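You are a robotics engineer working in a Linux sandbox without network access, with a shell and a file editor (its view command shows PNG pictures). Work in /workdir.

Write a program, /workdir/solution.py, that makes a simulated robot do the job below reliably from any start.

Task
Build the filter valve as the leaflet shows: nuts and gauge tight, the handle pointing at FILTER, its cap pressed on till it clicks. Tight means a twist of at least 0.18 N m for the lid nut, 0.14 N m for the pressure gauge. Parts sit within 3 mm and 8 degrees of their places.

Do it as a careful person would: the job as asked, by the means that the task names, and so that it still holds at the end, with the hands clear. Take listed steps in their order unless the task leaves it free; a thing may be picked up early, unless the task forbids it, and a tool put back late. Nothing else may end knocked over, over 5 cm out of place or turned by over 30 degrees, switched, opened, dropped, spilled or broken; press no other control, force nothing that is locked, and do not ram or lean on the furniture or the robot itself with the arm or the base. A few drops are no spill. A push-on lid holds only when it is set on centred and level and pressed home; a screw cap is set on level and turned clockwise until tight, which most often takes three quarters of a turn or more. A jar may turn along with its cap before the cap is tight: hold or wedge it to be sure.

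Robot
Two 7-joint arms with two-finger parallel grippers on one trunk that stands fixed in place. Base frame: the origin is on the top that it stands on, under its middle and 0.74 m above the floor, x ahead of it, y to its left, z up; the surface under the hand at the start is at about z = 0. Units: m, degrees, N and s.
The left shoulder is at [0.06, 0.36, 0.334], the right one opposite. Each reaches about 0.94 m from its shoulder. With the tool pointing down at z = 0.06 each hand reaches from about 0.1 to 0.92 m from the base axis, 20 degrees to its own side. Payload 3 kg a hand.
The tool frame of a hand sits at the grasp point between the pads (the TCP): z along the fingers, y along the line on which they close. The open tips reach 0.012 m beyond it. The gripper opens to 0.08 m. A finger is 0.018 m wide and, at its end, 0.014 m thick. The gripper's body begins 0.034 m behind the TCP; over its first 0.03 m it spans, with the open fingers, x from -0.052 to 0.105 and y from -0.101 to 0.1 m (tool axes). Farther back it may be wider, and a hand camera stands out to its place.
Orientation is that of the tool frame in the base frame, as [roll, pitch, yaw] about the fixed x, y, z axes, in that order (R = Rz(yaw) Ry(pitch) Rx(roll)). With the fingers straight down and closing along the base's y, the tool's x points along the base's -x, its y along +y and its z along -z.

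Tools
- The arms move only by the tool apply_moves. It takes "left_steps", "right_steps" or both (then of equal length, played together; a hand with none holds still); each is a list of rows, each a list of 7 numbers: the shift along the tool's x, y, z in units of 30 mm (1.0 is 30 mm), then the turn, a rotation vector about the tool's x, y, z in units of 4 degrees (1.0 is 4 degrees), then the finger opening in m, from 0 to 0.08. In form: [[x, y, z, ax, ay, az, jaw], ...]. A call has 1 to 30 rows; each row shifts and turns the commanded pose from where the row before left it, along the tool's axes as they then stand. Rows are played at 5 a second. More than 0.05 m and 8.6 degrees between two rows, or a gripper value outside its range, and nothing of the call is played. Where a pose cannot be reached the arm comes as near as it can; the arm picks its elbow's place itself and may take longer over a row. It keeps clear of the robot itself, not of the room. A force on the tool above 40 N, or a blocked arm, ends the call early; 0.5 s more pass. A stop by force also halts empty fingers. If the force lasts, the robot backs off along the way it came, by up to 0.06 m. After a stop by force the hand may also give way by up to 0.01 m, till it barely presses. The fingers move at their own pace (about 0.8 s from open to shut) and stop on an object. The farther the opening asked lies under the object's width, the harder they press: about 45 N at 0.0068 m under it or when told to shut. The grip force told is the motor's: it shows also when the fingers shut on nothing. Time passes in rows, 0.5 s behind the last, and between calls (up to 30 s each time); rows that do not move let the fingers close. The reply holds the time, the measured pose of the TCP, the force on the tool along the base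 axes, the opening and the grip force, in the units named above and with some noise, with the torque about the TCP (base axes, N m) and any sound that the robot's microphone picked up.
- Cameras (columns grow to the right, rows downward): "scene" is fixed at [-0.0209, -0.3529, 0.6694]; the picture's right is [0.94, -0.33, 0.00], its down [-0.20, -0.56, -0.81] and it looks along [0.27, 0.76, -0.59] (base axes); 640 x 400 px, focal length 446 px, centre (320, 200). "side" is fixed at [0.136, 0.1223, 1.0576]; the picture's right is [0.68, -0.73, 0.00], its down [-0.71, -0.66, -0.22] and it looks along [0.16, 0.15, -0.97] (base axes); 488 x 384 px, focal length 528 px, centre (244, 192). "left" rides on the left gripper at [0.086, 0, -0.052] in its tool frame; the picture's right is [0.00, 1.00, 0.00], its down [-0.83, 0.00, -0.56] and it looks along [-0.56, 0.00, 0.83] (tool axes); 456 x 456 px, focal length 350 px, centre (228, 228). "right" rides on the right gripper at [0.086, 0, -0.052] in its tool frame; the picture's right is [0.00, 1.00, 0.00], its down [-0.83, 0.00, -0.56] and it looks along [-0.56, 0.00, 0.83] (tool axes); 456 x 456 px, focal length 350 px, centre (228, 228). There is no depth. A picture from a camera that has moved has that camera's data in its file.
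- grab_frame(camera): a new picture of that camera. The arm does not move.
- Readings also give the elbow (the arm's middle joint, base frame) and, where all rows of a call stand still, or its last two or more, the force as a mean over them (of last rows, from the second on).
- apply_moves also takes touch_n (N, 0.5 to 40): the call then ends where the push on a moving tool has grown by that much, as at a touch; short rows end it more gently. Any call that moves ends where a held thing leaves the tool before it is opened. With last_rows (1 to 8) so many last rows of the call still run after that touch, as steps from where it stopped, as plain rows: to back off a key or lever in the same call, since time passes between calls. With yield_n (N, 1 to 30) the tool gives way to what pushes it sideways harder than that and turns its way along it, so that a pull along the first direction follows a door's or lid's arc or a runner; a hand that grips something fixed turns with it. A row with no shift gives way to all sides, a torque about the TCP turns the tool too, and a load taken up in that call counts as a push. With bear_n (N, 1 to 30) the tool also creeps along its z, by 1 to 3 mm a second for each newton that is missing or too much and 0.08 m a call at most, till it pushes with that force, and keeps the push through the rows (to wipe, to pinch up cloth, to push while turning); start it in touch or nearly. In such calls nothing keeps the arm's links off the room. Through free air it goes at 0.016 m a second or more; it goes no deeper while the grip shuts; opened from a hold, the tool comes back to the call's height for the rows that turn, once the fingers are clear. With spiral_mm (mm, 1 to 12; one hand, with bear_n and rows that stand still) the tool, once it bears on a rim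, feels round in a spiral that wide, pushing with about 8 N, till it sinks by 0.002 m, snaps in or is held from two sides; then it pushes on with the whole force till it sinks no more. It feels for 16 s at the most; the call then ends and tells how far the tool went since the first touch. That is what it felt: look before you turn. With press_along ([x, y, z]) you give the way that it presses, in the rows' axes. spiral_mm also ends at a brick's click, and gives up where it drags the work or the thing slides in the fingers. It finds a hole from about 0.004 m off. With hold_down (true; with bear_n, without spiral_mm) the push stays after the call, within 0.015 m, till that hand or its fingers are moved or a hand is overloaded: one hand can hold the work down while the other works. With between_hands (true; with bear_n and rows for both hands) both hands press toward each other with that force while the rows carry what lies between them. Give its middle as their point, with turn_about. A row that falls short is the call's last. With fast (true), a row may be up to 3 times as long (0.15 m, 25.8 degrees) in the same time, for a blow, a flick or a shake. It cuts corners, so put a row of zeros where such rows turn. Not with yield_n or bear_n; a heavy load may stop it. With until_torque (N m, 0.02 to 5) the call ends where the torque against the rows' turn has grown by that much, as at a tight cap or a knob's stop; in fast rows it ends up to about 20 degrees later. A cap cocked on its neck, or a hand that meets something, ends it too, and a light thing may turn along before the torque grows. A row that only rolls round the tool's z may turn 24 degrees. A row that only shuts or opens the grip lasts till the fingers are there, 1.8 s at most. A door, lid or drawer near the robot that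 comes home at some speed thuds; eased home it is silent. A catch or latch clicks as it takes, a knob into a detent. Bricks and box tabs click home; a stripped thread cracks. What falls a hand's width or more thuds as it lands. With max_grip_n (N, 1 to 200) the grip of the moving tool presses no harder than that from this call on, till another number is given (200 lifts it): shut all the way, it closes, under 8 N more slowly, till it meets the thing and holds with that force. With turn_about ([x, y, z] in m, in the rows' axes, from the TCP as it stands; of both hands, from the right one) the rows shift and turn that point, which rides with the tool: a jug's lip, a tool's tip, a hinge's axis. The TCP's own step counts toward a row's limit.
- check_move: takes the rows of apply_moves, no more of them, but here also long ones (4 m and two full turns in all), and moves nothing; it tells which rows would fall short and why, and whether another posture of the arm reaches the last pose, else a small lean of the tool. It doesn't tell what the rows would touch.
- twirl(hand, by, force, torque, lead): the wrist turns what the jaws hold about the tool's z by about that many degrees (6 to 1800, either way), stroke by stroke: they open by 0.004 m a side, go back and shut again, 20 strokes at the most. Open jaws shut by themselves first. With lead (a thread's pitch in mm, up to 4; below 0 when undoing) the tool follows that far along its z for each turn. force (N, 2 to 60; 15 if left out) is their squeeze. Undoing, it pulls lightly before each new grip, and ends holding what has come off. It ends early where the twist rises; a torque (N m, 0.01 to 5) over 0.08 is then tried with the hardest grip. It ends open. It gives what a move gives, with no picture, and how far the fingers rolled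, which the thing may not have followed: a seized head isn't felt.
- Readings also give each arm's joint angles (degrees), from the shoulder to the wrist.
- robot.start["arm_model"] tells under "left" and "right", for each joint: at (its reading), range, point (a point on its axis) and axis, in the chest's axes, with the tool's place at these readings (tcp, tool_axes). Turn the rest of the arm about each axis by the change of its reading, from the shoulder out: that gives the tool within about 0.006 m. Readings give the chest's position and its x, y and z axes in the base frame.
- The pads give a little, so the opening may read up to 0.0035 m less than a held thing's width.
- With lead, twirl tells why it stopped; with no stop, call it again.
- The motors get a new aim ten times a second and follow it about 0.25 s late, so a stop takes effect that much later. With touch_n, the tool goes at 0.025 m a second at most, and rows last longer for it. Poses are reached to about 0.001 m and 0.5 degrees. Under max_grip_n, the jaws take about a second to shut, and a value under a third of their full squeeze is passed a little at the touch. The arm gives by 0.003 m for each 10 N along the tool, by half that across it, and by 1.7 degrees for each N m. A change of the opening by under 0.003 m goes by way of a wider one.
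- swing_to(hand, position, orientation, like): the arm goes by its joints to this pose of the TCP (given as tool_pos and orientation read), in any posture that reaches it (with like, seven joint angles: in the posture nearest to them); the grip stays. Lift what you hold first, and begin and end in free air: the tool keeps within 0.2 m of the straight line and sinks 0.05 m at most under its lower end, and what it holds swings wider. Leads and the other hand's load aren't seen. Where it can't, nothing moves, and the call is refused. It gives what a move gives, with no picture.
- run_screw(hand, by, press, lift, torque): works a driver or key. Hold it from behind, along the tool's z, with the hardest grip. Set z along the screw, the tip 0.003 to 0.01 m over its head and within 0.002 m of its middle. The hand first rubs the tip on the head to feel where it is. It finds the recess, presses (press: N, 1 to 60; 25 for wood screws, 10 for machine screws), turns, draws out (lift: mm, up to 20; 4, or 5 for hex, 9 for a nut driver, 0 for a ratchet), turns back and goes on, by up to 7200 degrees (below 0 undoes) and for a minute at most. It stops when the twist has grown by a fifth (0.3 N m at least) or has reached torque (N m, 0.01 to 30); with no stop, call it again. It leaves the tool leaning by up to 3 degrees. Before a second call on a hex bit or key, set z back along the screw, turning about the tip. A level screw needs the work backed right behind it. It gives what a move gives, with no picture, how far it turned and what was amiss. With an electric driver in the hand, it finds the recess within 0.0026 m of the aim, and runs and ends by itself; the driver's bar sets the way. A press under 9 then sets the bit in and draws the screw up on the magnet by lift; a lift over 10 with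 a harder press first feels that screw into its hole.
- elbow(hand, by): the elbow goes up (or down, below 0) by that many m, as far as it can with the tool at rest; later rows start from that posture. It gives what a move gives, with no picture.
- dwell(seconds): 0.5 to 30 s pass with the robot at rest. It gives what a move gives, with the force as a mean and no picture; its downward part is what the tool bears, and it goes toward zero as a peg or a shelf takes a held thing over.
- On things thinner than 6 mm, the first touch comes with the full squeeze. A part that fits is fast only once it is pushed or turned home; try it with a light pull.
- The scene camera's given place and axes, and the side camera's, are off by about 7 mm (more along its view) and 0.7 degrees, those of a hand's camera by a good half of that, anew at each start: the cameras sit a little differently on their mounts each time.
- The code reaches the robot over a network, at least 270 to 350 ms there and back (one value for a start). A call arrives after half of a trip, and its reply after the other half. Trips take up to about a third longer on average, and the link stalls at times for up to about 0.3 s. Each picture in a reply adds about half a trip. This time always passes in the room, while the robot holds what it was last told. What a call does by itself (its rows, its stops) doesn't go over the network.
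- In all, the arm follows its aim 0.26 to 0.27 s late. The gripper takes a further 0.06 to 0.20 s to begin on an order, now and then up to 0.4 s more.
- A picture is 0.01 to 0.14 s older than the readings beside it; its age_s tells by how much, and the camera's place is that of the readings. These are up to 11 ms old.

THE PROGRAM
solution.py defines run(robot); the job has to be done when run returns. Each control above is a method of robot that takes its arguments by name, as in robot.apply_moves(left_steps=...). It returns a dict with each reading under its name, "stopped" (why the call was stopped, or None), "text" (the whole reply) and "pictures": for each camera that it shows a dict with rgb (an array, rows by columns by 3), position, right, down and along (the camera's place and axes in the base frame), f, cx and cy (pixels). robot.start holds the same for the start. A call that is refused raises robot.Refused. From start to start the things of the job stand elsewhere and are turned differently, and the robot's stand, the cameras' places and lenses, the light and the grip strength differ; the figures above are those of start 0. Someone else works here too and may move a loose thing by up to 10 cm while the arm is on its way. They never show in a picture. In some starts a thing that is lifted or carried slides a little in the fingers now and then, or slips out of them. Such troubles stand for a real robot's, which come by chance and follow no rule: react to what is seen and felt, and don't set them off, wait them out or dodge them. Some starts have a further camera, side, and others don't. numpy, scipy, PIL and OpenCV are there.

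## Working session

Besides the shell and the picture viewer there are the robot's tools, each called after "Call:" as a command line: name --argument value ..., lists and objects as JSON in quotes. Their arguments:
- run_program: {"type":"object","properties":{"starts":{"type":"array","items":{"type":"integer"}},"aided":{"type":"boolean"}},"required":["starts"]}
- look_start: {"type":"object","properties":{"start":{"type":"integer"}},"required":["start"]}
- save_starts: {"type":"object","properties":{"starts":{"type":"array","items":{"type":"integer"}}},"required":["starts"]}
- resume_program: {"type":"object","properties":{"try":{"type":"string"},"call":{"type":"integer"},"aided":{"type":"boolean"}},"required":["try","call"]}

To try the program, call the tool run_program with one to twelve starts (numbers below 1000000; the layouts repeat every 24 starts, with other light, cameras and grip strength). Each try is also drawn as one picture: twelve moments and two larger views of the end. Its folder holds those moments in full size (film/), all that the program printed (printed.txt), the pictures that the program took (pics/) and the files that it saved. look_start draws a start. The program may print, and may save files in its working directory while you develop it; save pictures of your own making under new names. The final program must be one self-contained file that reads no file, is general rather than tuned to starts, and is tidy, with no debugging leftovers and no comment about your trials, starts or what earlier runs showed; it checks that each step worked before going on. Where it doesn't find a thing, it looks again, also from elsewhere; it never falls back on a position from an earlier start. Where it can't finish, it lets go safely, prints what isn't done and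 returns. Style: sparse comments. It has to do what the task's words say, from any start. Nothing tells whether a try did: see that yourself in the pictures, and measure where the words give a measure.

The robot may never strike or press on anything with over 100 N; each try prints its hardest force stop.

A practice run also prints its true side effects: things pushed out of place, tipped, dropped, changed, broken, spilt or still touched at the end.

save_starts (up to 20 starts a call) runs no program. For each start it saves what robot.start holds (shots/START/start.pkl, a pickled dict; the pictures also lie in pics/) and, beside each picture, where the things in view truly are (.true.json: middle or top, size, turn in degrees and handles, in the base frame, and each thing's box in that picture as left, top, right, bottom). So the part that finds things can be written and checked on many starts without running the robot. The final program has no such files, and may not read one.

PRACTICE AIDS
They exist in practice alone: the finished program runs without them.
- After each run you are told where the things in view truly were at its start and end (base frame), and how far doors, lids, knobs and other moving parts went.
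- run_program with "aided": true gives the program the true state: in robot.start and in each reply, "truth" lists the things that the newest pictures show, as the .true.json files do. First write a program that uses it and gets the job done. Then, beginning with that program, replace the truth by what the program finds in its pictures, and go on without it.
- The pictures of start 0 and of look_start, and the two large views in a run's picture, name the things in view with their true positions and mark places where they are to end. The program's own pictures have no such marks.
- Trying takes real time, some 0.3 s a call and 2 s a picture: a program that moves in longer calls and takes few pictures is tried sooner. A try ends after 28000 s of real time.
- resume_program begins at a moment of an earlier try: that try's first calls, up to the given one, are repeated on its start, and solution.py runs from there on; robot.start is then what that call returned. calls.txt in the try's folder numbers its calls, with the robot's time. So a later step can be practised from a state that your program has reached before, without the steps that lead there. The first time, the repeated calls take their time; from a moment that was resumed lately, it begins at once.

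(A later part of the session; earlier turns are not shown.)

```bash
cd /workdir; cat src/30_vision.py src/35_find.py
```

```text
# ---------------------------------------------------------------- measuring in pictures

CAMERA_AT = np.array([0.0866, 0.0, -0.0524])
CAMERA_ALONG = np.array([-0.562, 0.0, 0.827])


def ramp(value, zero, one):
    return np.clip((value - zero) / (one - zero), 0, 1)


class Shot:
    """A picture of the hand camera; `mount` is the shared correction of its given place (mm, degrees)."""

    def __init__(self, picture, mount, gap):
        self.rgb, self.mount, self.gap = np.asarray(picture["rgb"]), mount, gap
        self.image = cv2.GaussianBlur((self.rgb / 255.0).astype(np.float32) ** 0.7, (0, 0), 0.7)
        self.f, self.centre = picture["f"], np.array([picture["cx"], picture["cy"]]) - 0.5
        u, _, vt = np.linalg.svd(np.array([picture["right"], picture["down"], picture["along"]], float).T)
        self.given = np.array(picture["position"], float), u @ vt
        right = np.array([0.0, 1.0, 0.0])
        axes = self.given[1] @ np.array([right, np.cross(CAMERA_ALONG, right), CAMERA_ALONG])
        self.tool = self.given[0] - axes @ CAMERA_AT, axes

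    def camera(self):
        eye, axes = self.given
        return eye + axes @ self.mount[:3] / 1000, axes @ from_rotvec(self.mount[3:])

    def project(self, points):
        eye, axes = self.camera()
        seen = (points - eye) @ axes
        return seen[..., :2] / np.maximum(seen[..., 2:], 1e-3) * self.f + self.centre

    def on_level(self, pixels, z):
        eye, axes = self.camera()
        xy = (np.asarray(pixels, float) - self.centre) / self.f
        rays = np.concatenate([xy, np.ones(xy.shape[:-1] + (1,))], -1) @ axes.T
        return eye + rays * ((z - eye[2]) / np.minimum(rays[..., 2], -1e-3))[..., None]

    def sample(self, pixels, image=None):
        pixels = np.asarray(pixels, np.float32)
        return cv2.remap(self.image if image is None else image, pixels[..., 0], pixels[..., 1],
                         cv2.INTER_LINEAR, borderMode=cv2.BORDER_REPLICATE)

    @cached_property
    def colours(self):
        """How much each pixel is of each colour, judged against the mat round it."""
        log = np.log(cv2.GaussianBlur(self.rgb.astype(np.float32), (0, 0), 0.7) + 6)
        green, warm, light = log[..., 1] - (log[..., 0] + log[..., 2]) / 2, log[..., 0] - log[..., 2], log.mean(2)
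        sure = (green > 0.07) & (abs(warm - 0.05) < 0.3)
        if sure.sum() > 2000:
            green, warm = green - np.median(green[sure]) + 0.125, warm - np.median(warm[sure])
        plain = ramp(abs(warm), 0.3, 0.17)
        mat, grey = plain * ramp(green, 0.055, 0.095), plain * ramp(green, 0.095, 0.055)
        light -= ndimage.uniform_filter(light * mat, 101) / (ndimage.uniform_filter(mat, 101) + 1e-4)
        found = {"white": plain * ramp(green, 0.12, 0.08) * ramp(light, 0.15, 0.35), "dark": grey * ramp(light, 0.4, 0.2),
                 "red": ramp(warm, 0.25, 0.45) * ramp(green, 0.05, -0.04), "blue": ramp(warm, -0.25, -0.45),
                 "yellow": ramp(warm, 0.3, 0.5) * ramp(green, 0.04, 0.11), "brass": ramp(warm, 0.05, 0.25),
                 "mat": mat * ramp(light, 0.45, 0.3), "grey": ramp(green, 0.11, 0.06) * ramp(light, -0.3, 0.0) * plain}
        found["dull"] = np.maximum(plain * ramp(light, 0.4, 0.2), ramp(light, -0.2, -0.5))
        found["other"] = plain * np.maximum(grey, ramp(abs(light), 0.15, 0.4))
        return found

    @cached_property
    def open_view(self):
        """A picture that is 1 where the table can be seen past the fingers."""
        pixels = np.stack(np.meshgrid(*map(np.arange, self.rgb.shape[1::-1])), -1)
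        return self.shows(self.on_level(pixels.reshape(-1, 2), 0.0)).reshape(pixels.shape[:2]).astype(np.float32)

    def shows(self, points, others=()):
        """Which points lie in the picture and behind neither a finger nor one of the other parts."""
        pixels = self.project(points)
        clear = ((pixels > 5) & (pixels < np.array(self.rgb.shape[1::-1]) - 6)).all(-1)
        eye = self.camera()[0]
        origin, axes = self.tool
        start, run = (eye - origin) @ axes, (points - eye) @ axes + 1e-12
        for side in (-1, 1):
            for half, inner, outer, back, front in ((0.0105, -0.0005, 0.017, -0.013, 0.0135),
                                                    (0.0125, 0.003, 0.032, -0.05, -0.008)):
                corners = np.array([[-half, side * (self.gap / 2 + inner), back],
                                    [half, side * (self.gap / 2 + outer), front]])
                cuts = (corners[:, None] - start) / run
                clear &= cuts.min(0).max(-1) > np.minimum(cuts.max(0).min(-1), 1.0)
        for other in others:
            clear &= ~hidden((points - other.p) @ other.R, (eye - other.p) @ other.R, other.shape.solids, 0.002)
        return clear


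def hidden(points, eye, solids, grow):
    """Whether the line of sight to each point passes through an upright cylinder."""
    run = (eye - points)[:, None]
    off = points[:, None, :2] - solids[:, :2]
    a, b = (run[..., :2] ** 2).sum(-1) + 1e-12, (off * run[..., :2]).sum(-1)
    root = b * b - a * ((off ** 2).sum(-1) - (solids[:, 2] + grow) ** 2)
    half = np.sqrt(np.maximum(root, 0))
    low, high = [(z - points[:, None, 2]) / run[..., 2] for z in (solids[:, 3] - grow, solids[:, 4] + grow)]
    enter = np.maximum(np.maximum((-b - half) / a, np.minimum(low, high)), 0)
    return ((root > 0) & (enter < np.minimum((-b + half) / a, np.maximum(low, high)))).any(1)


def visible_edges(shot, part, others=()):
    """The part's edge points in view (own frame), their pixels and the edges' normals in the picture."""
    eye = (shot.camera()[0] - part.p) @ part.R
    points, tangents = part.shape.edges(eye)
    keep = ~hidden(points, eye, part.shape.opaque, -0.0007) & shot.shows(part.p + points @ part.R.T, others)
    points, tangents = points[keep], tangents[keep]
    pixels = shot.project(part.p + points @ part.R.T)
    along = shot.project(part.p + (points + 1e-4 * tangents) @ part.R.T) - pixels
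    return points, pixels, along[:, ::-1] * [1, -1] / (np.linalg.norm(along, axis=1, keepdims=True) + 1e-12)


def find_edges(shot, pixels, normals, reach):
    """Offset and strength of the likeliest edge within `reach` pixels along each normal."""
    steps = np.arange(-reach - 1, reach + 1.01, 0.25)
    profile = shot.sample(pixels[:, None] + normals[:, None] * steps[:, None])
    slope = np.linalg.norm(profile[:, 4:] - profile[:, :-4], axis=2)
    slope = ndimage.gaussian_filter1d(slope, 1.0, axis=1, mode="nearest")
    steps = steps[3:-3]
    before, middle, after = slope[:, :-2], slope[:, 1:-1], slope[:, 2:]
    peaks = np.where((middle >= after) & (middle > before), middle, 0)
    best = np.arange(len(pixels)), np.argmax(peaks * np.exp(-0.5 * (steps / reach) ** 2), 1)
    bend = np.minimum(before[best] - 2 * middle[best] + after[best], -1e-9)
    return steps[best[1]] + np.clip(0.125 * (before[best] - after[best]) / bend, -0.25, 0.25), peaks[best]


def square(span, step, axes=np.eye(3)[:2]):
    ticks = np.arange(-int(span / step), int(span / step) + 1) * step
    return np.stack(np.meshgrid(ticks, ticks), -1).reshape(-1, 2) @ axes


def search(shot, part, shifts, turns=(0.0,), others=()):
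    """Shift and turn the part to where its edges best match the picture."""
    p, R = part.p, part.R
    step = np.linalg.norm(shifts[1] - shifts[0]) * shot.f / np.linalg.norm(shot.given[0] - p)
    soft = cv2.GaussianBlur(shot.image, (0, 0), max(0.5, 0.4 * step))
    best = (-1.0, p, R)
    for angle in turns:
        part.R = R @ turn(2, angle)
        points, _, normals = visible_edges(shot, part, others)
        if len(points) < 12:
            continue
        thin = slice(None, None, 1 + len(points) // 260)
        pixels = shot.project(p + shifts[:, None] + points[thin] @ part.R.T)
        across, along = (np.linalg.norm(shot.sample(pixels + way, soft) - shot.sample(pixels - way, soft), axis=2)
                         for way in (normals[thin], normals[thin, ::-1] * [1, -1]))
        score = np.sqrt(np.clip(across - 1.5 * along, 0, 0.25)).mean(1)
        if score.max() > best[0]:
            best = (score.max(), p + shifts[score.argmax()], part.R)
    _, part.p, part.R = best


def fit(shots, part, free, others=(), reaches=(3, 2, 1.5, 1.2), frame=None, calibrate=False):
    """Refine the part's pose on its edges. `free` lists shifts (0-2) and turns (3-5) along `frame`'s axes.

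    Returns the share of edge points that lie on an edge in the pictures."""
    frame = np.eye(3) if frame is None else frame
    free, mount = list(free), shots[0].mount
    p, R, first_mount = part.p, part.R, mount.copy()

    def place(x):
        change = np.zeros(6)
        change[free] = x[:len(free)]
        part.p, part.R = p + frame @ change[:3] / 1000, from_rotvec(frame @ change[3:]) @ R
        if calibrate:
            mount[:] = first_mount + x[len(free):]

    def misses(x):
        place(x)
        return np.concatenate([((shot.project(part.p + points @ part.R.T) - goals) * normals).sum(1)
                               for shot, points, goals, normals in marks])

    x = np.zeros(len(free) + 6 * calibrate)
    for reach in reaches:
        marks, strengths = [], []
        for shot in shots:
            points, pixels, normals = visible_edges(shot, part, others)
            if len(points):
                offsets, strength = find_edges(shot, pixels, normals, reach)
                marks.append((shot, points, pixels + normals * offsets[:, None], normals))
                strengths.append(strength)
        if sum(map(len, strengths)) < 12:
            return 0.0
        trust = np.clip((np.concatenate(strengths) - 0.012) / 0.035, 0, 1)
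        miss = misses(x)
        J = np.stack([(misses(x + 0.01 * e) - miss) / 0.01 for e in np.eye(len(x))], 1)
        move = np.zeros(len(x))
        for _ in range(5):
            weight = trust / (1 + ((miss + J @ move) / (reach / 3)) ** 2)
            move = -np.linalg.solve(J.T @ (weight[:, None] * J) + 0.05 * np.eye(len(x)), J.T @ (weight * miss))
        x += move
        miss = misses(x)
    return float(np.mean((abs(miss) < 0.9) * trust))


# ---------------------------------------------------------------- finding things

COUNTS = {"body": 1, "lid": 1, "rotor": 1, "gasket": 1, "handle": 1, "gauge": 1, "collar": 1, "seat": 2, "cap": 1,
          "nut": 4, "spring": 1}

# Rings round a part's axis (radii and height in mm) and the colour that each has from above.
LOOKS = {
    "body": [("dark", 0, 58, 55), ("mat", 115, 125, 55)],
    "lid": [("dark", 0, 58, 14), ("mat", 66, 76, 14)],
    "rotor": [("white", 18, 48, 8), ("mat", 56, 66, 8)],
    "gasket": [("red", 48.5, 52, 5), ("mat", 58, 66, 5)],
    "handle": [("blue", 10.5, 13.5, 18), ("dull", 0, 4, 18), ("mat", 22, 32, 18)],
    "gauge": [("white", 0, 8, 30), ("white", 8, 17, 30), ("mat", 27, 35, 30)],
    "collar": [("white", 11, 19, 8), ("dull", 0, 5, 8), ("mat", 25, 31, 8)],
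    "seat": [("yellow", 11, 15.5, 8), ("dull", 0, 5, 8), ("mat", 21, 27, 8)],
    "cap": [("red", 0, 10, 11), ("mat", 17, 24, 11)],
    "nut": [("grey", 7.5, 10.5, 16), ("brass", 0, 5.5, 16), ("mat", 18, 25, 16)],
    "spring": [("other", 10, 15, 12), ("dull", 0, 8, 12), ("mat", 21, 27, 12)],
}


def likely_places(shot, kind, step=0.002):
    """Places where the picture has the part's colours, with a score from 0 to 1."""
    ticks = np.arange(-0.3, 0.3, step)
    plane = np.stack(np.meshgrid(ticks, ticks, [0.0]), -1)[:, :, 0] + shot.on_level(shot.centre, 0.0)
    score = 1.0
    for colour, inner, outer, z in LOOKS[kind]:
        pixels = shot.project(plane + [0, 0, z / 1000])
        seen = shot.sample(pixels, shot.open_view)
        reach = np.arange(-outer // 2, outer // 2 + 2) * step * 1000
        radius = np.hypot(*np.meshgrid(reach[abs(reach) <= outer], reach[abs(reach) <= outer]))
        band = ((radius >= inner) & (radius <= outer)).astype(np.float32)
        share, part = (cv2.filter2D(m, -1, band / band.sum()) for m in (seen, seen * shot.sample(pixels, shot.colours[colour])))
        score = score * part / np.maximum(share, 0.6 if colour == "mat" else 0.9)
    peaks = (score > 0.2) & (score == ndimage.maximum_filter(score, 15))
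    return sorted(zip(score[peaks], plane[peaks]), key=lambda peak: -peak[0])


def settle(shot, part, span, others=()):
    """Match a part of any turn near its supposed place; returns the quality of the fit."""
    if part.kind != "handle":
        search(shot, part, square(span, max(0.001, span / 30)), others=others)
        fit([shot], part, [0, 1], others)
    if part.kind in PERIODS:
        turns = np.arange(0, PERIODS[part.kind], 30 if part.kind == "spring" else 2.5)
        solids = part.shape.solids
        tops = (solids[:, None, [0, 1, 4]] + 0.7 * solids[:, None, 2:3] * unit(np.arange(0, 360, 45))).reshape(-1, 3)
        tops = part.p + tops @ (part.R @ turn(2, turns)).transpose(0, 2, 1)
        bare = np.where(shot.shows(tops.reshape(-1, 3)).reshape(len(turns), -1),
                        shot.sample(shot.project(tops), shot.colours["mat"]), 0.1).mean(1)
        turns = turns[bare < bare.min() + 0.04] if part.kind in ("body", "lid", "handle") else turns
        search(shot, part, square(span if part.kind == "handle" else 0.0015, 0.0015), turns, others)
    return fit([shot], part, part.freedom, others)


def sightings(shot, kinds):
    """Parts that a picture from above seems to show, each with a score from its colours and its edges."""
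    found = []
    for kind in kinds:
        for score, place in likely_places(shot, kind)[:COUNTS[kind] + 2]:
            part = Part(kind, place)
            part.score = score * settle(shot, part, 0.014 if kind in ("body", "lid") else 0.003)
            found.append(part)
    return found


def choose(candidates, wanted, chosen=()):
    """Add the best candidates of each kind that do not overlap what is already chosen."""
    chosen = list(chosen)
    for part in sorted(candidates, key=lambda part: -part.score):
        taken = np.vstack([c.cylinders() for c in chosen] + [np.zeros((0, 5))])
        free = np.linalg.norm(taken[:, :2] - part.p[:2], axis=1) > taken[:, 2] + 0.6 * part.shape.solids[0, 2]
        if free.all() and part.score > 0.25 and sum(c.kind == part.kind for c in chosen) < wanted[part.kind]:
            chosen.append(part)
    return chosen


def obstacle_heights(shots, parts, grid, cell):
    """Heights of whatever else stands on the table: the leaflet slopes away, the rest is taken as upright."""
    def seen(colour):
        return np.max([shot.sample(shot.project(grid), shot.open_view * cv2.blur(shot.colours[colour], (5, 5)))
                       for shot in shots], axis=0)

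    def patches(colour, size):
        return ndimage.binary_dilation(ndimage.binary_opening(seen(colour) > 0.6, np.ones((size, size))), np.ones((11, 5)))

    free = (seen("mat") > 0.5) | (grid[..., 0] < 0.2)
    for x, y, r, _, top in (cylinder for part in parts for cylinder in part.cylinders()):
        free |= np.hypot(grid[..., 0] - x, grid[..., 1] - y) < r + 0.006 + 0.2 * top
    taken = ndimage.binary_opening(~free, np.ones((2, 2)))
    along = grid[..., 0] - np.maximum.accumulate(np.where(taken, -1.0, grid[..., 0]), axis=0)
    bulk = ndimage.maximum_filter(ndimage.distance_transform_edt(taken) * cell, 13)
    leaflet = patches("grey", 2) & ~patches("brass", 7)
    upright = np.where(bulk < 0.04, 1.5 * bulk + 0.01, 0.125 * ~leaflet)
    return np.where(taken, np.clip(np.maximum(1.4 * along, upright), 0, 0.27), 0)
```

```bash
cd /workdir; cat src/40_arm.py src/50_look.py
```

```text
# ---------------------------------------------------------------- room and motion

def box_points(x, y, z, spacing=0.011):
    """Points on the sides and the front face of a box in the tool frame."""
    grid = np.meshgrid(*[np.linspace(a, b, int(np.ceil(abs(b - a) / s)) + 1)
                         for (a, b), s in zip((x, y, z), (spacing, spacing, 2 * spacing))])
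    points = np.stack(grid, -1).reshape(-1, 3)
    return points[np.isin(points[:, 0], x) | np.isin(points[:, 1], y) | (points[:, 2] == max(z))]


PALM = np.vstack([box_points((-0.031, 0.031), (-0.101, 0.101), (-0.078, -0.034)),
                  box_points((-0.052, -0.04), (-0.019, 0.019), (-0.08, -0.04)),
                  box_points((0.072, 0.107), (-0.015, 0.015), (-0.07, -0.036))])


def finger_points(gap):
    tip = box_points((-0.009, 0.009), (gap / 2, gap / 2 + 0.014), (-0.008, 0.012), 0.009)
    shank = box_points((-0.011, 0.011), (gap / 2 + 0.01, gap / 2 + 0.026), (-0.034, -0.02))
    one = np.vstack([tip, shank])
    return np.vstack([one, one * [1, -1, 1]])


class Room:
    """What the arm has to keep clear of: the parts, and a height map of everything else on the table."""

    CELL = 0.008
    LOW, HIGH = np.array([-0.2, -0.6, 0.0]), np.array([0.88, 1.1, 0.4])
    # The trunk, which leans back, as upright cylinders.
    MAST = np.array([(x, 0, 0.04, 0, 0.11) for x in (-0.05, 0, 0.035)]
                    + [(-0.03 * k, 0, 0.025, 0, 0.16 + 0.15 * k) for k in range(7)])

    def __init__(self):
        self.parts = []
        ticks = [np.arange(a, b, self.CELL) for a, b in zip(self.LOW, self.HIGH)]
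        self.grid = np.stack(np.meshgrid(*ticks[:2], [0.0], indexing="ij"), -1)[:, :, 0]
        self.levels = ticks[2]
        self.set_heights(np.where(self.grid[..., 0] > 0.5, 0.27, 0.12))

    def set_heights(self, heights):
        solid = (heights[..., None] > 0) & (self.levels <= heights[..., None])
        self.field = ((ndimage.distance_transform_edt(~solid) - ndimage.distance_transform_edt(solid))
                      * self.CELL - self.CELL / 2).astype(np.float32)

    def clearance(self, points, skip=()):
        """Distance of each point from the nearest obstacle other than the table, up to 0.15 m."""
        flat = points.reshape(-1, 3).astype(np.float32)
        gap = ndimage.map_coordinates(self.field, (flat - self.LOW).T / self.CELL, order=1, mode="nearest")
        gap = np.minimum(gap + np.maximum(flat[:, 2] - self.HIGH[2], 0), 0.15)
        low, high = flat.min(0) - 0.15, flat.max(0) + 0.15
        for x, y, r, _, top in np.vstack([self.MAST] + [p.cylinders() for p in self.parts if p not in skip]).tolist():
            if low[0] < x < high[0] and low[1] < y < high[1] and top > low[2]:
                out, up = np.hypot(flat[:, 0] - x, flat[:, 1] - y) - r, flat[:, 2] - top
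                gap = np.minimum(gap, np.where((out > 0) & (up > 0), np.hypot(out, up), np.maximum(out, up)))
        return gap.reshape(points.shape[:-1])


class Trouble(Exception):
    """A step did not work as it should."""


class OutOfReach(Trouble):
    pass


class Missing(Trouble):
    pass


class BodyMoved(Trouble):
    pass


class Arm:
    def __init__(self, robot, hand, state, room):
        self.robot, self.hand, self.state, self.room = robot, hand, state, room
        self.kin = Kinematics(robot.start, hand)
        self.aim, self.jaw = self.pose, 0.08
        self.mount = np.zeros(6)
        self.other = None
        self.load = np.zeros((0, 3))
        self.dice = np.random.default_rng(0)

    def read(self, name):
        return np.array(self.state[f"{self.hand}_{name}"], float)

    @property
    def pose(self):
        return self.read("tool_pos"), Rotation.from_euler("xyz", self.read("orientation"), degrees=True).as_matrix()

    @property
    def q(self):
        return self.read("joint angles")

    @property
    def gap(self):
        return float(self.read("finger_gap"))

    def call(self, control, **arguments):
        reply = getattr(self.robot, control)(**arguments)
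        self.state.update(reply)
        return reply

    def shot(self):
        picture = self.robot.grab_frame(camera=self.hand)["pictures"][self.hand]
        return Shot(picture, self.mount, self.gap)

    def rows(self, stops):
        """Rows through the given (place, axes, opening) stops, from the commanded pose on."""
        rows, (p0, R0) = [], self.aim
        for p, R, jaw in stops:
            rows.append([*(R0.T @ (p - p0) / 0.03).tolist(), *(rotvec(R0.T @ R) / 4).tolist(), float(jaw)])
            p0, R0 = p, R
        return {f"{self.hand}_steps": rows}

    def play(self, stops, **guards):
        """Play the stops; returns why the call was stopped, if it was."""
        for first in range(0, len(stops), 30):
            batch, start = stops[first:first + 30], self.aim
            stopped = self.call("apply_moves", **self.rows(batch), **guards)["stopped"]
            self.aim, self.jaw = batch[-1][:2], batch[-1][2]
            if stopped or guards.keys() & {"bear_n", "yield_n"}:
                self.aim = self.pose
                if np.linalg.norm(rotvec(start[1].T @ batch[-1][1])) < 0.1 and "yield_n" not in guards:
                    self.aim = self.aim[0], start[1]
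            if stopped:
                return stopped
        return None

    def path(self, p, R=None, step=0.02, jaw=None, ease=True, start=None):
        """Stops along a straight line that slow down toward its end."""
        p0, R0 = start or self.aim
        p, R = np.asarray(p, float), R0 if R is None else R
        twist = rotvec(R0.T @ R)
        count = max(np.linalg.norm(p - p0) / step, np.linalg.norm(twist) / 7, 1)
        if ease and np.linalg.norm(p - p0) > 0.004:
            shares = np.sin(np.linspace(0, np.pi / 2, int(np.ceil(1.6 * count)) + 3)[1:])
        else:
            shares = np.linspace(0, 1, int(np.ceil(count - 1e-6)) + 1)[1:]
        return [(p0 + s * (p - p0), R0 @ from_rotvec(s * twist), self.jaw if jaw is None else jaw) for s in shares]

    def line(self, p, R=None, step=0.02, jaw=None, ease=True, **guards):
        return self.play(self.path(p, R, step, jaw, ease), **guards)

    def move(self, *way, **settings):
        """A line that nothing should stop."""
        if self.line(*way, **settings):
            raise Trouble("the arm was stopped on its way")

    def draw_back(self, distance, step=0.012):
        p, R = self.aim
        self.move(p - distance * R[:, 2], step=step)

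    def grip(self, jaw, force=200):
        return self.play([(*self.aim, jaw)] * 2, max_grip_n=force)

    def can_follow(self, *poses):
        reply = self.robot.check_move(**self.rows([(p, R, self.jaw) for p, R in poses]))
        return "fall short" not in reply["text"]

    def gaps(self, q, hand=True):
        """Clearance of postures from the robot itself and from the room."""
        balls = self.kin.balls(q)
        own = np.minimum(ball_gap(balls, balls, LIMB, TRUNK),
                         ball_gap(balls, self.other.kin.balls(self.other.q), ~TRUNK))
        links = (BALL_LINK > 2) & ((BALL_LINK < 7) | (BALL_AT[:, 2] < -0.11))
        points, radii = balls[..., links, :], BALL_RADIUS[links]
        if hand:
            p, R = self.kin.tool(q)
            carried = np.vstack([PALM[::5], finger_points(self.gap)[::4], self.load])
            points = np.concatenate([points, p[..., None, :] + carried @ np.swapaxes(R, -1, -2)], -2)
            radii = np.r_[radii, np.zeros(len(carried))]
        return own, (np.minimum(self.room.clearance(points), points[..., 2]) - radii).min(-1)

    def route(self, goal):
        """Postures to swing through on the way to `goal`, clear of the room and with the hand about upright."""
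        start = self.q
        own, room = self.gaps(np.array([start, goal]))

        def clear(a, b):
            q = np.linspace(a, b, int(abs(b - a).max() / 3) + 3)
            p, R = self.kin.tool(q)
            own_gap, room_gap = self.gaps(q)
            need = 0.045
            for end, gap in zip((start, goal), room):
                away = np.linalg.norm(p - self.kin.tool(end)[0], axis=1)
                need = np.minimum(need, min(gap - 0.004, 0.8 * gap) + 0.25 * away)
            return (own_gap > min(own.min() - 0.003, 0.02)).all() and (room_gap > need).all() and R[:, 2, 2].max() < -0.6

        def branch(tree, toward, count):
            """A new leaf: straight above the root at first, later a random one that tends up and to the other end."""
            if count < 3:
                p, R = self.kin.tool(tree[0][0])
                return tree[0] + [self.kin.follow(tree[0], p + [0, 0, 0.06 * (count + 1)], R)[0][0]]
            stem = tree[self.dice.integers(len(tree))]
            leaves = stem[-1] + self.dice.normal(size=(max(4, 400 // count), 7)) * self.dice.uniform(6, 30)
            p, R = self.kin.tool(leaves)
            merit = (np.minimum(p[:, 2], 0.26) - 0.4 * R[:, 2, 2] - np.linalg.norm(leaves - toward, axis=1) / 1000
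                     - (self.kin.slack(leaves).min(1) < 4))
            return stem + [leaves[merit.argmax()]]

        if clear(start, goal):
            return [goal]
        trees = [[start]], [[goal]]
        for count in range(500):
            side = count % 2
            new = branch(trees[side], (goal, start)[side], count // 2)
            if self.kin.slack(new[-1]).min() < 3 or not clear(*new[-2:]):
                continue
            trees[side].append(new)
            for near in sorted(trees[1 - side], key=lambda way: np.linalg.norm(way[-1] - new[-1]))[:3]:
                if clear(new[-1], near[-1]):
                    way, short = (near + new[::-1] if side else new + near[::-1]), []
                    while len(way) > 1:
                        way = way[next(k for k in range(len(way) - 1, 0, -1) if k == 1 or clear(way[0], way[k])):]
                        short.append(way[0])
                    return short
        return None

    def swing(self, start, goal, longest=60.0):
        """Swing from posture to posture in legs, short enough to keep the arm on the checked way."""
        span = abs(goal - start)[:6].max()
        if span <= longest:
            p, R = self.kin.tool(goal)
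            try:
                reply = self.call("swing_to", hand=self.hand, position=p.tolist(), like=goal.tolist(),
                                  orientation=Rotation.from_matrix(R).as_euler("xyz", degrees=True).tolist())
                self.aim = self.pose if reply["stopped"] else (p, R)
                if reply["stopped"]:
                    raise Trouble("the arm was stopped on its way")
                return True
            except self.robot.Refused:
                if span < 5:
                    return False
        stops = np.linspace(start, goal, max(2, int(np.ceil(span / longest))) + 1)
        return all(self.swing(a, b) for a, b in zip(stops, stops[1:]))

    def travel(self, goal):
        route = self.route(goal)
        return route is not None and all(self.swing(a, b) for a, b in zip([self.q] + route, route))

    def plans(self, options, opening, skip=(), floor=0.0008):
        """Rank (poses, cost) options: swing to the first pose, then go through the others by rows."""
        places, axes = (np.array([[pose[k] for pose in poses] for poses, _ in options]) for k in (0, 1))
        hand = np.vstack([PALM, finger_points(opening)])
        wanted = np.r_[np.full(len(PALM), 0.016), np.full(len(hand) - len(PALM), 0.008)]
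        points = places[:, :, None] + hand @ np.swapaxes(axes, -1, -2)
        spare = np.where(points[..., 2] < floor, -9, self.room.clearance(points, skip) / wanted).min((1, 2)).clip(max=1)
        costs = np.array([cost for _, cost in options]) + 3 * (1 - spare) ** 2 + 4 * (spare < 0.25)
        found, tried = [], 0
        for k in np.argsort(costs):
            if tried >= 24 or (tried >= 6 and costs[k] > min(f[0] for f in found) + 0.5):
                break
            first = self.kin.postures(places[k, 0], axes[k, 0]) if spare[k] > 0.05 else []
            if not len(first):
                continue
            chain, good = [first], True
            for p, R in options[k][0][1:]:
                q, arrived = self.kin.follow(chain[-1], p, R)
                chain, good = chain + [q], good & arrived
            chain = np.array(chain)
            own, room = (gap.min(0) for gap in self.gaps(chain, hand=False))
            slack = self.kin.slack(chain).min((0, 2))
            good &= (slack > 3) & (own > 0.004) & (room > 0.01)
            cost = (costs[k] + 1.5 * np.clip(1 - slack / 20, 0, 1) ** 2 + 1.5 * np.clip(1 - own / 0.04, 0, 1) ** 2
                    + 2 * np.clip(1 - room / 0.06, 0, 1) ** 2 + np.linalg.norm(chain[:2] - first, axis=2).max(0) / 80
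                    + np.linalg.norm((first - self.q) * [1, 1, 1, 1, 1, 1, 0.4], axis=1) / 500
                    + (first[:, 1] / 110) ** 4 + 0.5 * (first[:, 2] / 120) ** 2)
            chosen = []
            for i in np.flatnonzero(good)[np.argsort(cost[good])]:
                if len(chosen) < 3 and all(abs(first[i] - first[j]).max() > 40 for j in chosen):
                    chosen.append(i)
                    found.append((cost[i], k, first[i]))
            tried += bool(chosen)
        return sorted(found, key=lambda f: f[0])

    def approach(self, options, opening, **limits):
        """Go to the first pose of the best option that the arm can carry out; returns that option's poses."""
        for _, k, posture in self.plans(options, opening, **limits)[:12]:
            poses = options[k][0]
            if self.travel(posture):
                self.aim = poses[0]
                if len(poses) == 1 or self.can_follow(*poses[1:]):
                    return poses
        raise OutOfReach("no way for the arm to get there")


def descent(p, R, back):
    return [(p - back * R[:, 2], R), (p, R)]
# ---------------------------------------------------------------- keeping track of the table

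LOOKOUTS = np.array([(0.12, 0.7), (0.4, 0.72), (0.42, 0.42), (0.42, 0.12), (0.4, -0.18), (0.16, -0.14), (0.17, 0.12)])
SECOND_LOOKOUTS = np.array([(0.3, -0.35), (0.3, -0.05), (0.5, 0.27), (0.3, 0.27), (0.3, 0.56), (0.5, 0.57),
                            (0.3, 0.9), (0.0, 0.6)])
PARKED = np.array([-50.0, -35, 0, 125, 0, 90, -45])
ALL_YAWS = np.arange(0, 360, 10)


class Lookout:
    def __init__(self, robot):
        state = dict(robot.start)
        self.room = Room()
        self.arm, self.helper = (Arm(robot, hand, state, self.room) for hand in ("left", "right"))
        self.arm.other, self.helper.other = self.helper, self.arm
        self.body, self.middle, self.fitted = None, None, {}
        self.held, self.hold = None, None

    def loose(self, kind=None):
        return [part for part in self.room.parts if part is not self.body and kind in (None, part.kind)]

    def wanted(self):
        """How many parts of each kind should still be lying on the table."""
        used = [kind for kind, _ in self.fitted.values()] + ["body"] + ([self.held.kind] if self.held else [])
        return {kind: count - used.count(kind) for kind, count in COUNTS.items()}

    def view(self, target, distance, yaws, leans):
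        """Take a picture of a place from the handiest of the given directions."""
        options = [([(target - R @ (CAMERA_AT + distance * CAMERA_ALONG), R)], 0.4 * rank)
                   for rank, lean in enumerate(leans) for R in tool_axes(yaws, lean)]
        self.arm.approach(options, self.arm.gap, floor=0.03)
        self.arm.move(*self.arm.aim)
        return self.arm.shot()

    def overviews(self, places, height=0.43):
        for x, y in places:
            try:
                yield self.view(np.array([x, y, 0.0]), height, ALL_YAWS[::2], (-34, -24, -14))
            except OutOfReach:
                continue

    def map_obstacles(self, shots):
        self.room.set_heights(obstacle_heights(shots, self.room.parts, self.room.grid, self.room.CELL))

    def survey(self):
        """Find the body, calibrate the hand camera on it, then find the other parts and the obstacles."""
        shots, seen = [], []
        for places in (LOOKOUTS, SECOND_LOOKOUTS):
            new = list(self.overviews(places))
            shots, seen = shots + new, seen + [part for shot in new for part in sightings(shot, ("body", "lid"))]
            self.map_obstacles(shots)
            if any(self.calibrate(part) for part in choose(seen, {"body": 2, "lid": 1}) if part.kind == "body"):
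                break
        else:
            raise Trouble("the valve body was not found")
        self.room.parts, self.middle = [self.body], self.body.p
        self.take_stock(shots)
        ends = [end(self.room.parts, key=lambda part: part.p[1]).p[:2] for end in (min, max)]
        new = list(self.overviews([xy for xy in ends if not LOOKOUTS[:, 1].min() - 0.05 < xy[1] < LOOKOUTS[:, 1].max() + 0.05]))
        self.take_stock(new)
        self.map_obstacles(shots + new)

    def calibrate(self, body):
        """Correct the hand camera's given place from several views of the body; tells whether they fit."""
        shots = []
        for yaw, lean, distance, aside in ((180, -34, 0.26, 0), (180, 0, 0.21, 0.05), (270, 0, 0.21, -0.05),
                                           (0, 0, 0.21, 0.05), (90, 0, 0.21, -0.05)):
            yaws = yaw + np.arange(-30, 31, 15) if shots else ALL_YAWS[::2]
            try:
                shots.append(self.view(body.at(z=60) + aside * unit(yaw + 90), distance, yaws, (lean, lean - 10)))
            except OutOfReach:
                continue
            if len(shots) == 1:
                settle(shots[0], body, 0.11)
        quality = len(shots) > 2 and fit(shots, body, body.freedom, calibrate=True,
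                                         reaches=(12, 10, 8, 6, 4, 3, 2, 1.5, 1.2, 1.2))
        note("calibrated", self.arm.mount, body.p, body.yaw, quality)
        if quality > 0.55:
            self.body = body
            return True
        self.arm.mount[:] = 0
        return False

    def take_stock(self, shots):
        """Bring the list of loose parts up to date; those far from the rest are likely a neighbour's."""
        wanted, seen = self.wanted(), []
        for shot in shots:
            for part in self.loose():
                if shot.shows(part.p + part.shape.radius * unit(ALL_YAWS[::4]), [self.body]).all():
                    part.score = min(part.score, 0.3)
            seen += sightings(shot, [kind for kind in wanted if wanted[kind]])
        for part in seen:
            part.score /= 1 + (np.linalg.norm(part.p - self.middle) / 0.7) ** 8
        self.room.parts = choose(self.loose() + seen, wanted, [self.body])

    def find(self, kind, *last_seen):
        """Look for a missing part round where it was last seen, then over the whole table."""
        near = [p[:2] + offset for offset in ((0, 0), (0.06, 0.1), (-0.06, -0.1)) for p in last_seen]
        for shot in self.overviews(near + [*LOOKOUTS, *SECOND_LOOKOUTS]):
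            self.take_stock([shot])
            note("looked for", kind, [(p.p[:2].round(3).tolist(), round(p.score, 2)) for p in self.loose(kind)])
            if len(self.loose(kind)) == self.wanted()[kind]:
                return
        raise Missing(f"the {kind} was not found")

    def find_body(self):
        place = self.body.p, self.body.R
        for shot in self.overviews([place[0][:2] + offset for offset in ((0, 0), (0, 0.08), (0, -0.08), (-0.08, 0))], 0.4):
            quality = settle(shot, self.body, 0.12, [self.held_in(shot)] if self.held else [])
            note("looked for the body", self.body.p, self.body.yaw, quality)
            if quality > 0.45:
                return
            self.body.p, self.body.R = place
        raise Missing("the valve body was not found")

    def held_in(self, shot):
        """The held part, set to where the hand had it in this picture."""
        p, R = shot.tool
        self.held.p, self.held.R = p + R @ self.hold[0], R @ self.hold[1]
        return self.held

    def measure_body(self, shot, span=0.004):
        body, others = self.body, [self.held_in(shot)] if self.held else []
        place = body.p, body.R
        search(shot, body, square(span, 0.001), np.arange(-2, 3) * 250 * span, others)
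        quality = fit([shot], body, body.freedom, others)
        note("body", (body.p - place[0])[:2] * 1000, wrap(body.yaw - heading(place[1][:, 0])), quality)
        if quality < 0.35:
            body.p, body.R = place
            raise BodyMoved("the body is not where it was")

    def seen_height(self, shot, kind, at, span=8):
        """The height at which a part shows on its place of the body, and the quality of that match."""
        part = Part(kind, (0, 0), self.body.yaw)
        part.p = self.body.at(*at)
        turns = np.arange(0, 360, 30) if kind == "spring" else (0,)
        search(shot, part, np.arange(-span, span + 0.1, 0.5)[:, None] * [0, 0, 0.001], turns)
        quality = fit([shot], part, [2, 5] if kind in PERIODS else [2])
        note("seen", kind, "at", 1000 * part.p[2], "for", float(at[2]), wrap(part.yaw - self.body.yaw), quality)
        return 1000 * part.p[2], quality
```

```bash
cd /workdir; cat src/55_hands.py
```

```text
# ---------------------------------------------------------------- picking and placing

# In mm: width between the pads, height of the TCP and of the pads' contact over the foot, lowest fingertip height.
GRASPS = {"gasket": (22, 18.6, 11.5, 6.2), "rotor": (10.5, 88, 85, 70), "seat": (34.6, 13.4, 4.5, 1.2),
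          "spring": (29.4, 15, 10, 1.2), "lid": (49, 55, 49, 30), "nut": (24.6, 15, 9, 1.2), "gauge": (42, 26, 21, 8),
          "collar": (42.6, 13.4, 4.5, 1.2), "handle": (30, 15, 10, 1.2), "cap": (24.6, 13.4, 6.5, 1.2)}
PLAY = 0.012


class Handler(Lookout):
    def grasp_options(self, part, back):
        """Grasps of a loose part; tilted ones are for places that the upright hand cannot reach."""
        width, height, contact, lowest = np.array(GRASPS[part.kind]) / 1000
        yaws = part.yaw + np.array([90, 270]) if part.kind in ("rotor", "handle") else np.arange(0, 360, 15)
        onward = np.zeros(len(yaws))
        if part.kind in ("lid", "handle"):
            there = self.body.at(z=200)
            slacks = [self.arm.kin.slack(self.arm.kin.postures(there, R)).min(1).max(initial=0)
                      for R in tool_axes(yaws - part.yaw + self.body.yaw)]
            onward = 3 * np.clip(1 - np.array(slacks) / 30, 0, 1) ** 2
        options = []
        for lean in (0, -10, 10, -20, 20, -30, 30):
            for roll in (0, -8, 8, -15, 15, -22, 22) if part.kind == "handle" else (0,):
                drop = -(finger_points(width + PLAY) @ tool_axes(0, lean, roll).T)[:, 2].min()
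                for R, later in zip(tool_axes(yaws, lean, roll), onward):
                    p = part.p + [0, 0, contact] - (height - contact) * R[:, 2]
                    p[2] = max(p[2], lowest + drop)
                    options.append((descent(p, R, back), np.hypot(lean, roll) / 14 + 3 if lean or roll else later))
        return options

    def pick(self, part):
        arm, width = self.arm, GRASPS[part.kind][0] / 1000
        back = 0.035 if part.kind == "rotor" else 0.06
        p, R = arm.approach(self.grasp_options(part, back), width + PLAY, skip=[part])[1]
        arm.grip(0.08)
        before = part.p, part.yaw
        quality = settle(arm.shot(), part, 0.009, [self.body])
        note("located", part.kind, part.p, part.yaw, quality, "moved", (part.p - before[0])[:2] * 1000,
             wrap(part.yaw - before[1], PERIODS.get(part.kind, 1)), "tilt", np.degrees(np.arccos(-R[2, 2])))
        if quality < 0.35:
            self.room.parts.remove(part)
            self.find(part.kind, before[0])
            raise Trouble(f"the {part.kind} had been moved")
        spin = wrap(part.yaw - before[1], PERIODS[part.kind]) if part.kind in ("rotor", "handle") else 0.0
        if abs(spin) > 10:
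            raise Trouble(f"the {part.kind} had been turned")
        p, R = part.p + turn(2, spin) @ (p - before[0]), turn(2, spin) @ R
        arm.move(p - 0.03 * R[:, 2], R, jaw=width + PLAY)
        if arm.line(p - (arm.pose[0] - arm.aim[0]) * [1, 1, 0], step=0.005, touch_n=5):
            raise Trouble("the fingers met something")
        place, axes = arm.pose
        arm.grip(0.0, 25)
        note("gripped", arm.gap * 1000, arm.read("gripper_force"), arm.read("ft_force"))
        if not -0.004 < arm.gap - width < 0.003:
            raise Trouble(f"the fingers did not close on the {part.kind} as they should")
        offset = axes.T @ (part.p - place)
        offset[1] -= (offset + axes[2] * GRASPS[part.kind][2] / 1000)[1]
        self.carry(part, offset, axes.T @ part.R)
        arm.draw_back(0.004, 0.002)
        self.check_hold(arm.shot())
        arm.draw_back(back - 0.004)

    def carry(self, part, offset, axes):
        self.held, self.hold = part, (offset, axes)
        self.room.parts.remove(part)
        self.arm.load = offset + part.shape.footprint @ axes.T

    def take(self, kind):
        """Get a part of this kind upright into the hand."""
        if not self.loose(kind):
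            self.find(kind)
        *nearer, last = sorted(self.loose(kind), key=lambda part: np.linalg.norm(part.p - self.body.p))
        for part in nearer:
            try:
                self.pick(part)
                break
            except OutOfReach:
                continue
        else:
            self.pick(last)
        if self.hold[1][2, 2] > -0.999:
            part = self.held
            self.set_aside()
            self.pick(part)
            if self.hold[1][2, 2] > -0.999:
                raise Trouble(f"the {kind} cannot be taken upright")

    def set_aside(self):
        """Put the held part down where the upright hand can take it."""
        arm, part = self.arm, self.held
        spots = self.room.grid[::3, ::3].reshape(-1, 3)
        reach = np.linalg.norm((spots - arm.kin.shoulder)[:, :2], axis=1)
        spots = spots[(reach > 0.32) & (reach < 0.6) & (spots[:, 0] > 0.2)]
        room = np.minimum(self.room.clearance(spots + [0, 0, 0.004]) - part.shape.radius,
                          self.room.clearance(spots + [0, 0, 0.05]) - 0.08)
        spots, room = spots[room > 0.01], room[room > 0.01]
        cost = 3 * np.clip(1 - room / 0.05, 0, 2) ** 2 + np.linalg.norm(spots - arm.pose[0], axis=1)
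        options = [(descent(self.tool_for(spots[k], R), R, 0.05), cost[k]) for k in np.argsort(cost)[:12]
                   for R in turn(2, ALL_YAWS[::2]) @ self.hold[1].T]
        if not options:
            raise OutOfReach("no free place on the table")
        arm.approach(options, arm.gap + PLAY, floor=-0.002)
        self.put_down()

    def put_down(self):
        """Lower the held part on to the table and let go of it."""
        arm, part = self.arm, self.held
        for height, step, touch in ((0.006, 0.008, 5), (-0.002, 0.001, 3)):
            drop = self.foot_height() / 1000 - height
            if drop > 0.001 and arm.line(arm.aim[0] - [0, 0, drop], step=step, ease=step > 0.001, touch_n=touch):
                break
        note("put down", self.foot_height())
        p, R = arm.pose
        part.p, part.R = (p + R @ self.hold[0]) * [1, 1, 0], turn(2, heading((R @ self.hold[1])[:, 0]))
        self.room.parts.append(part)
        self.let_go(0.05)

    def let_go(self, rise):
        arm = self.arm
        arm.grip(min(arm.gap + PLAY, 0.08))
        self.held, arm.load = None, np.zeros((0, 3))
        arm.draw_back(rise)

    def check_hold(self, shot):
        """Measure how the part sits between the fingers."""
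        part, (p, R) = self.held_in(shot), shot.tool
        first = part.p, part.R
        turns = np.arange(-12, 13, 1.5) if part.kind in PERIODS else (0,)
        level = part.R @ turn(2, heading(part.R.T @ R[:, 1]) - 90)
        search(shot, part, square(0.003, 0.0006, level.T[:2]), turns)
        quality = fit([shot], part, part.freedom, frame=level)
        note("hold", part.kind, self.hold[0] * 1000, "moved", R.T @ (part.p - first[0]) * 1000,
             rotvec(R.T @ part.R @ first[1].T @ R).round(1), quality)
        self.hold = self.hold[0] if part.kind in ("nut", "gauge", "collar", "cap", "seat", "spring") else R.T @ (part.p - p), R.T @ part.R

    def tool_for(self, foot, R):
        return foot - R @ self.hold[0]

    def foot_height(self):
        p, R = self.arm.pose
        return 1000 * (p + R @ self.hold[0])[2]

    def bring(self, spot, entry, final, sweep=0):
        """Hover with the held part over a spot of the body, turned like the body; returns the tool's axes."""
        arm, body, kind = self.arm, self.body, self.held.kind
        period = PERIODS.get(kind) if kind != "spring" else None
        yaws = body.yaw - heading((tool_axes(0) @ self.hold[1])[:, 0]) + np.arange(0, 360, period) if period else ALL_YAWS
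        options = [(stroke_poses(self.tool_for(body.at(*spot, final), R), R, (entry - final + 22) / 1000, sweep), 0.0)
                   for R in tool_axes(yaws)]
        R = arm.approach(options, arm.gap + PLAY, skip=[body] * (not sweep))[0][1]
        arm.move(*arm.aim)
        shot = arm.shot()
        self.check_hold(shot)
        self.measure_body(shot)
        return turn(2, wrap(body.yaw - heading((R @ self.hold[1])[:, 0]), period)) @ R if period else R

    def lower(self, spot, R, gates, final, press):
        """Lower the held part over `spot`, slowly at the heights where it has to enter; tells whether it touched."""
        arm, lag = self.arm, np.zeros(3)
        stages = [(gates[0] + 12, 3), (gates[0] + 4, 2)]
        for gate in gates:
            stages += [(gate + 3, 3), (gate - 3, 1)]
        stages += [(final + 2.5, 3), (final - 3, 1)] if press else [(final, 3)]
        for z, step in stages:
            if self.foot_height() < z + 2:
                continue
            goal = self.tool_for(self.body.at(*spot, z), R)
            stopped = arm.line(goal - lag, R, step=step / 1000, ease=False, touch_n=press or 5)
            note("  down", float(z), self.foot_height(), ((arm.pose[0] - goal) * 1000)[:2].round(1), arm.read("ft_force"), bool(stopped))
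            if stopped:
                self.check_grip()
                return True
            lag = (arm.pose[0] - arm.aim[0]) * [1, 1, 0]
        return False

    def check_grip(self):
        if self.arm.gap < GRASPS[self.held.kind][0] / 1000 - 0.005:
            raise Trouble(f"the {self.held.kind} slipped out of the fingers")

    def feel_in(self, spot, R):
        """Feel round for the hole, and take the body to be where the part sank."""
        arm, before = self.arm, self.foot_height()
        reply = arm.call("apply_moves", **arm.rows([(*arm.aim, arm.jaw)] * 2), bear_n=8, spiral_mm=3)
        arm.aim = arm.pose
        note("felt", self.foot_height(), reply["text"][:110], reply["text"][110:220])
        if self.foot_height() < before - 1.5:
            self.body.p = self.body.p + (arm.pose[0] + arm.pose[1] @ self.hold[0] - self.body.at(*spot)) * [1, 1, 0]

    def wiggle(self, R):
        """Turn the held part to and fro under light pressure, for it to drop on to its key or into its grooves."""
        arm, before = self.arm, self.foot_height()
        for angle in (4, -4, 9, -9, 0):
            p = arm.aim[0]
            arm.play([(p, R @ turn(2, angle), arm.jaw)] * 4, bear_n=5)
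            arm.aim = arm.pose[0], R @ turn(2, angle)
            note("wiggled", angle, self.foot_height())
            if self.foot_height() < before - 1.5:
                return arm.aim[1]
        return R

    def insert(self, spot, R, gates, final, press=4):
        """Lower the held part till it rests at `final` mm, or with no `press` till it is there in free air."""
        for attempt in range(4):
            touched = self.lower(spot, R, gates, final, press)
            before = self.foot_height()
            if before < final + 1.5:
                if press and not touched:
                    raise Trouble(f"the {self.held.kind} met nothing where it should rest")
                return R
            if attempt < 3:
                self.feel_in(spot, R)
                if self.foot_height() > before - 1.5 and self.held.kind in ("gasket", "lid", "handle"):
                    R = self.wiggle(R)
                if self.foot_height() > before - 1.5:
                    break
                self.arm.draw_back(0.001)
        raise Trouble(f"the {self.held.kind} did not go into its place")

    def record(self, name, kind, at):
        self.fitted[name] = kind, at
        self.body.shape = Assembly(self.fitted.values())

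    def stand_off(self, height):
        """Let go, rise till the TCP is `height` mm over the table and take a picture."""
        self.let_go(height / 1000 - self.arm.aim[0][2])
        self.arm.grip(0.08)
        return self.arm.shot()


def stroke_poses(p, R, back, sweep):
    """Down to a place, and there clockwise through `sweep` degrees."""
    return descent(p, R, back) + [(p, R @ turn(2, angle)) for angle in np.arange(sweep, 0, -30)[::-1]]
```

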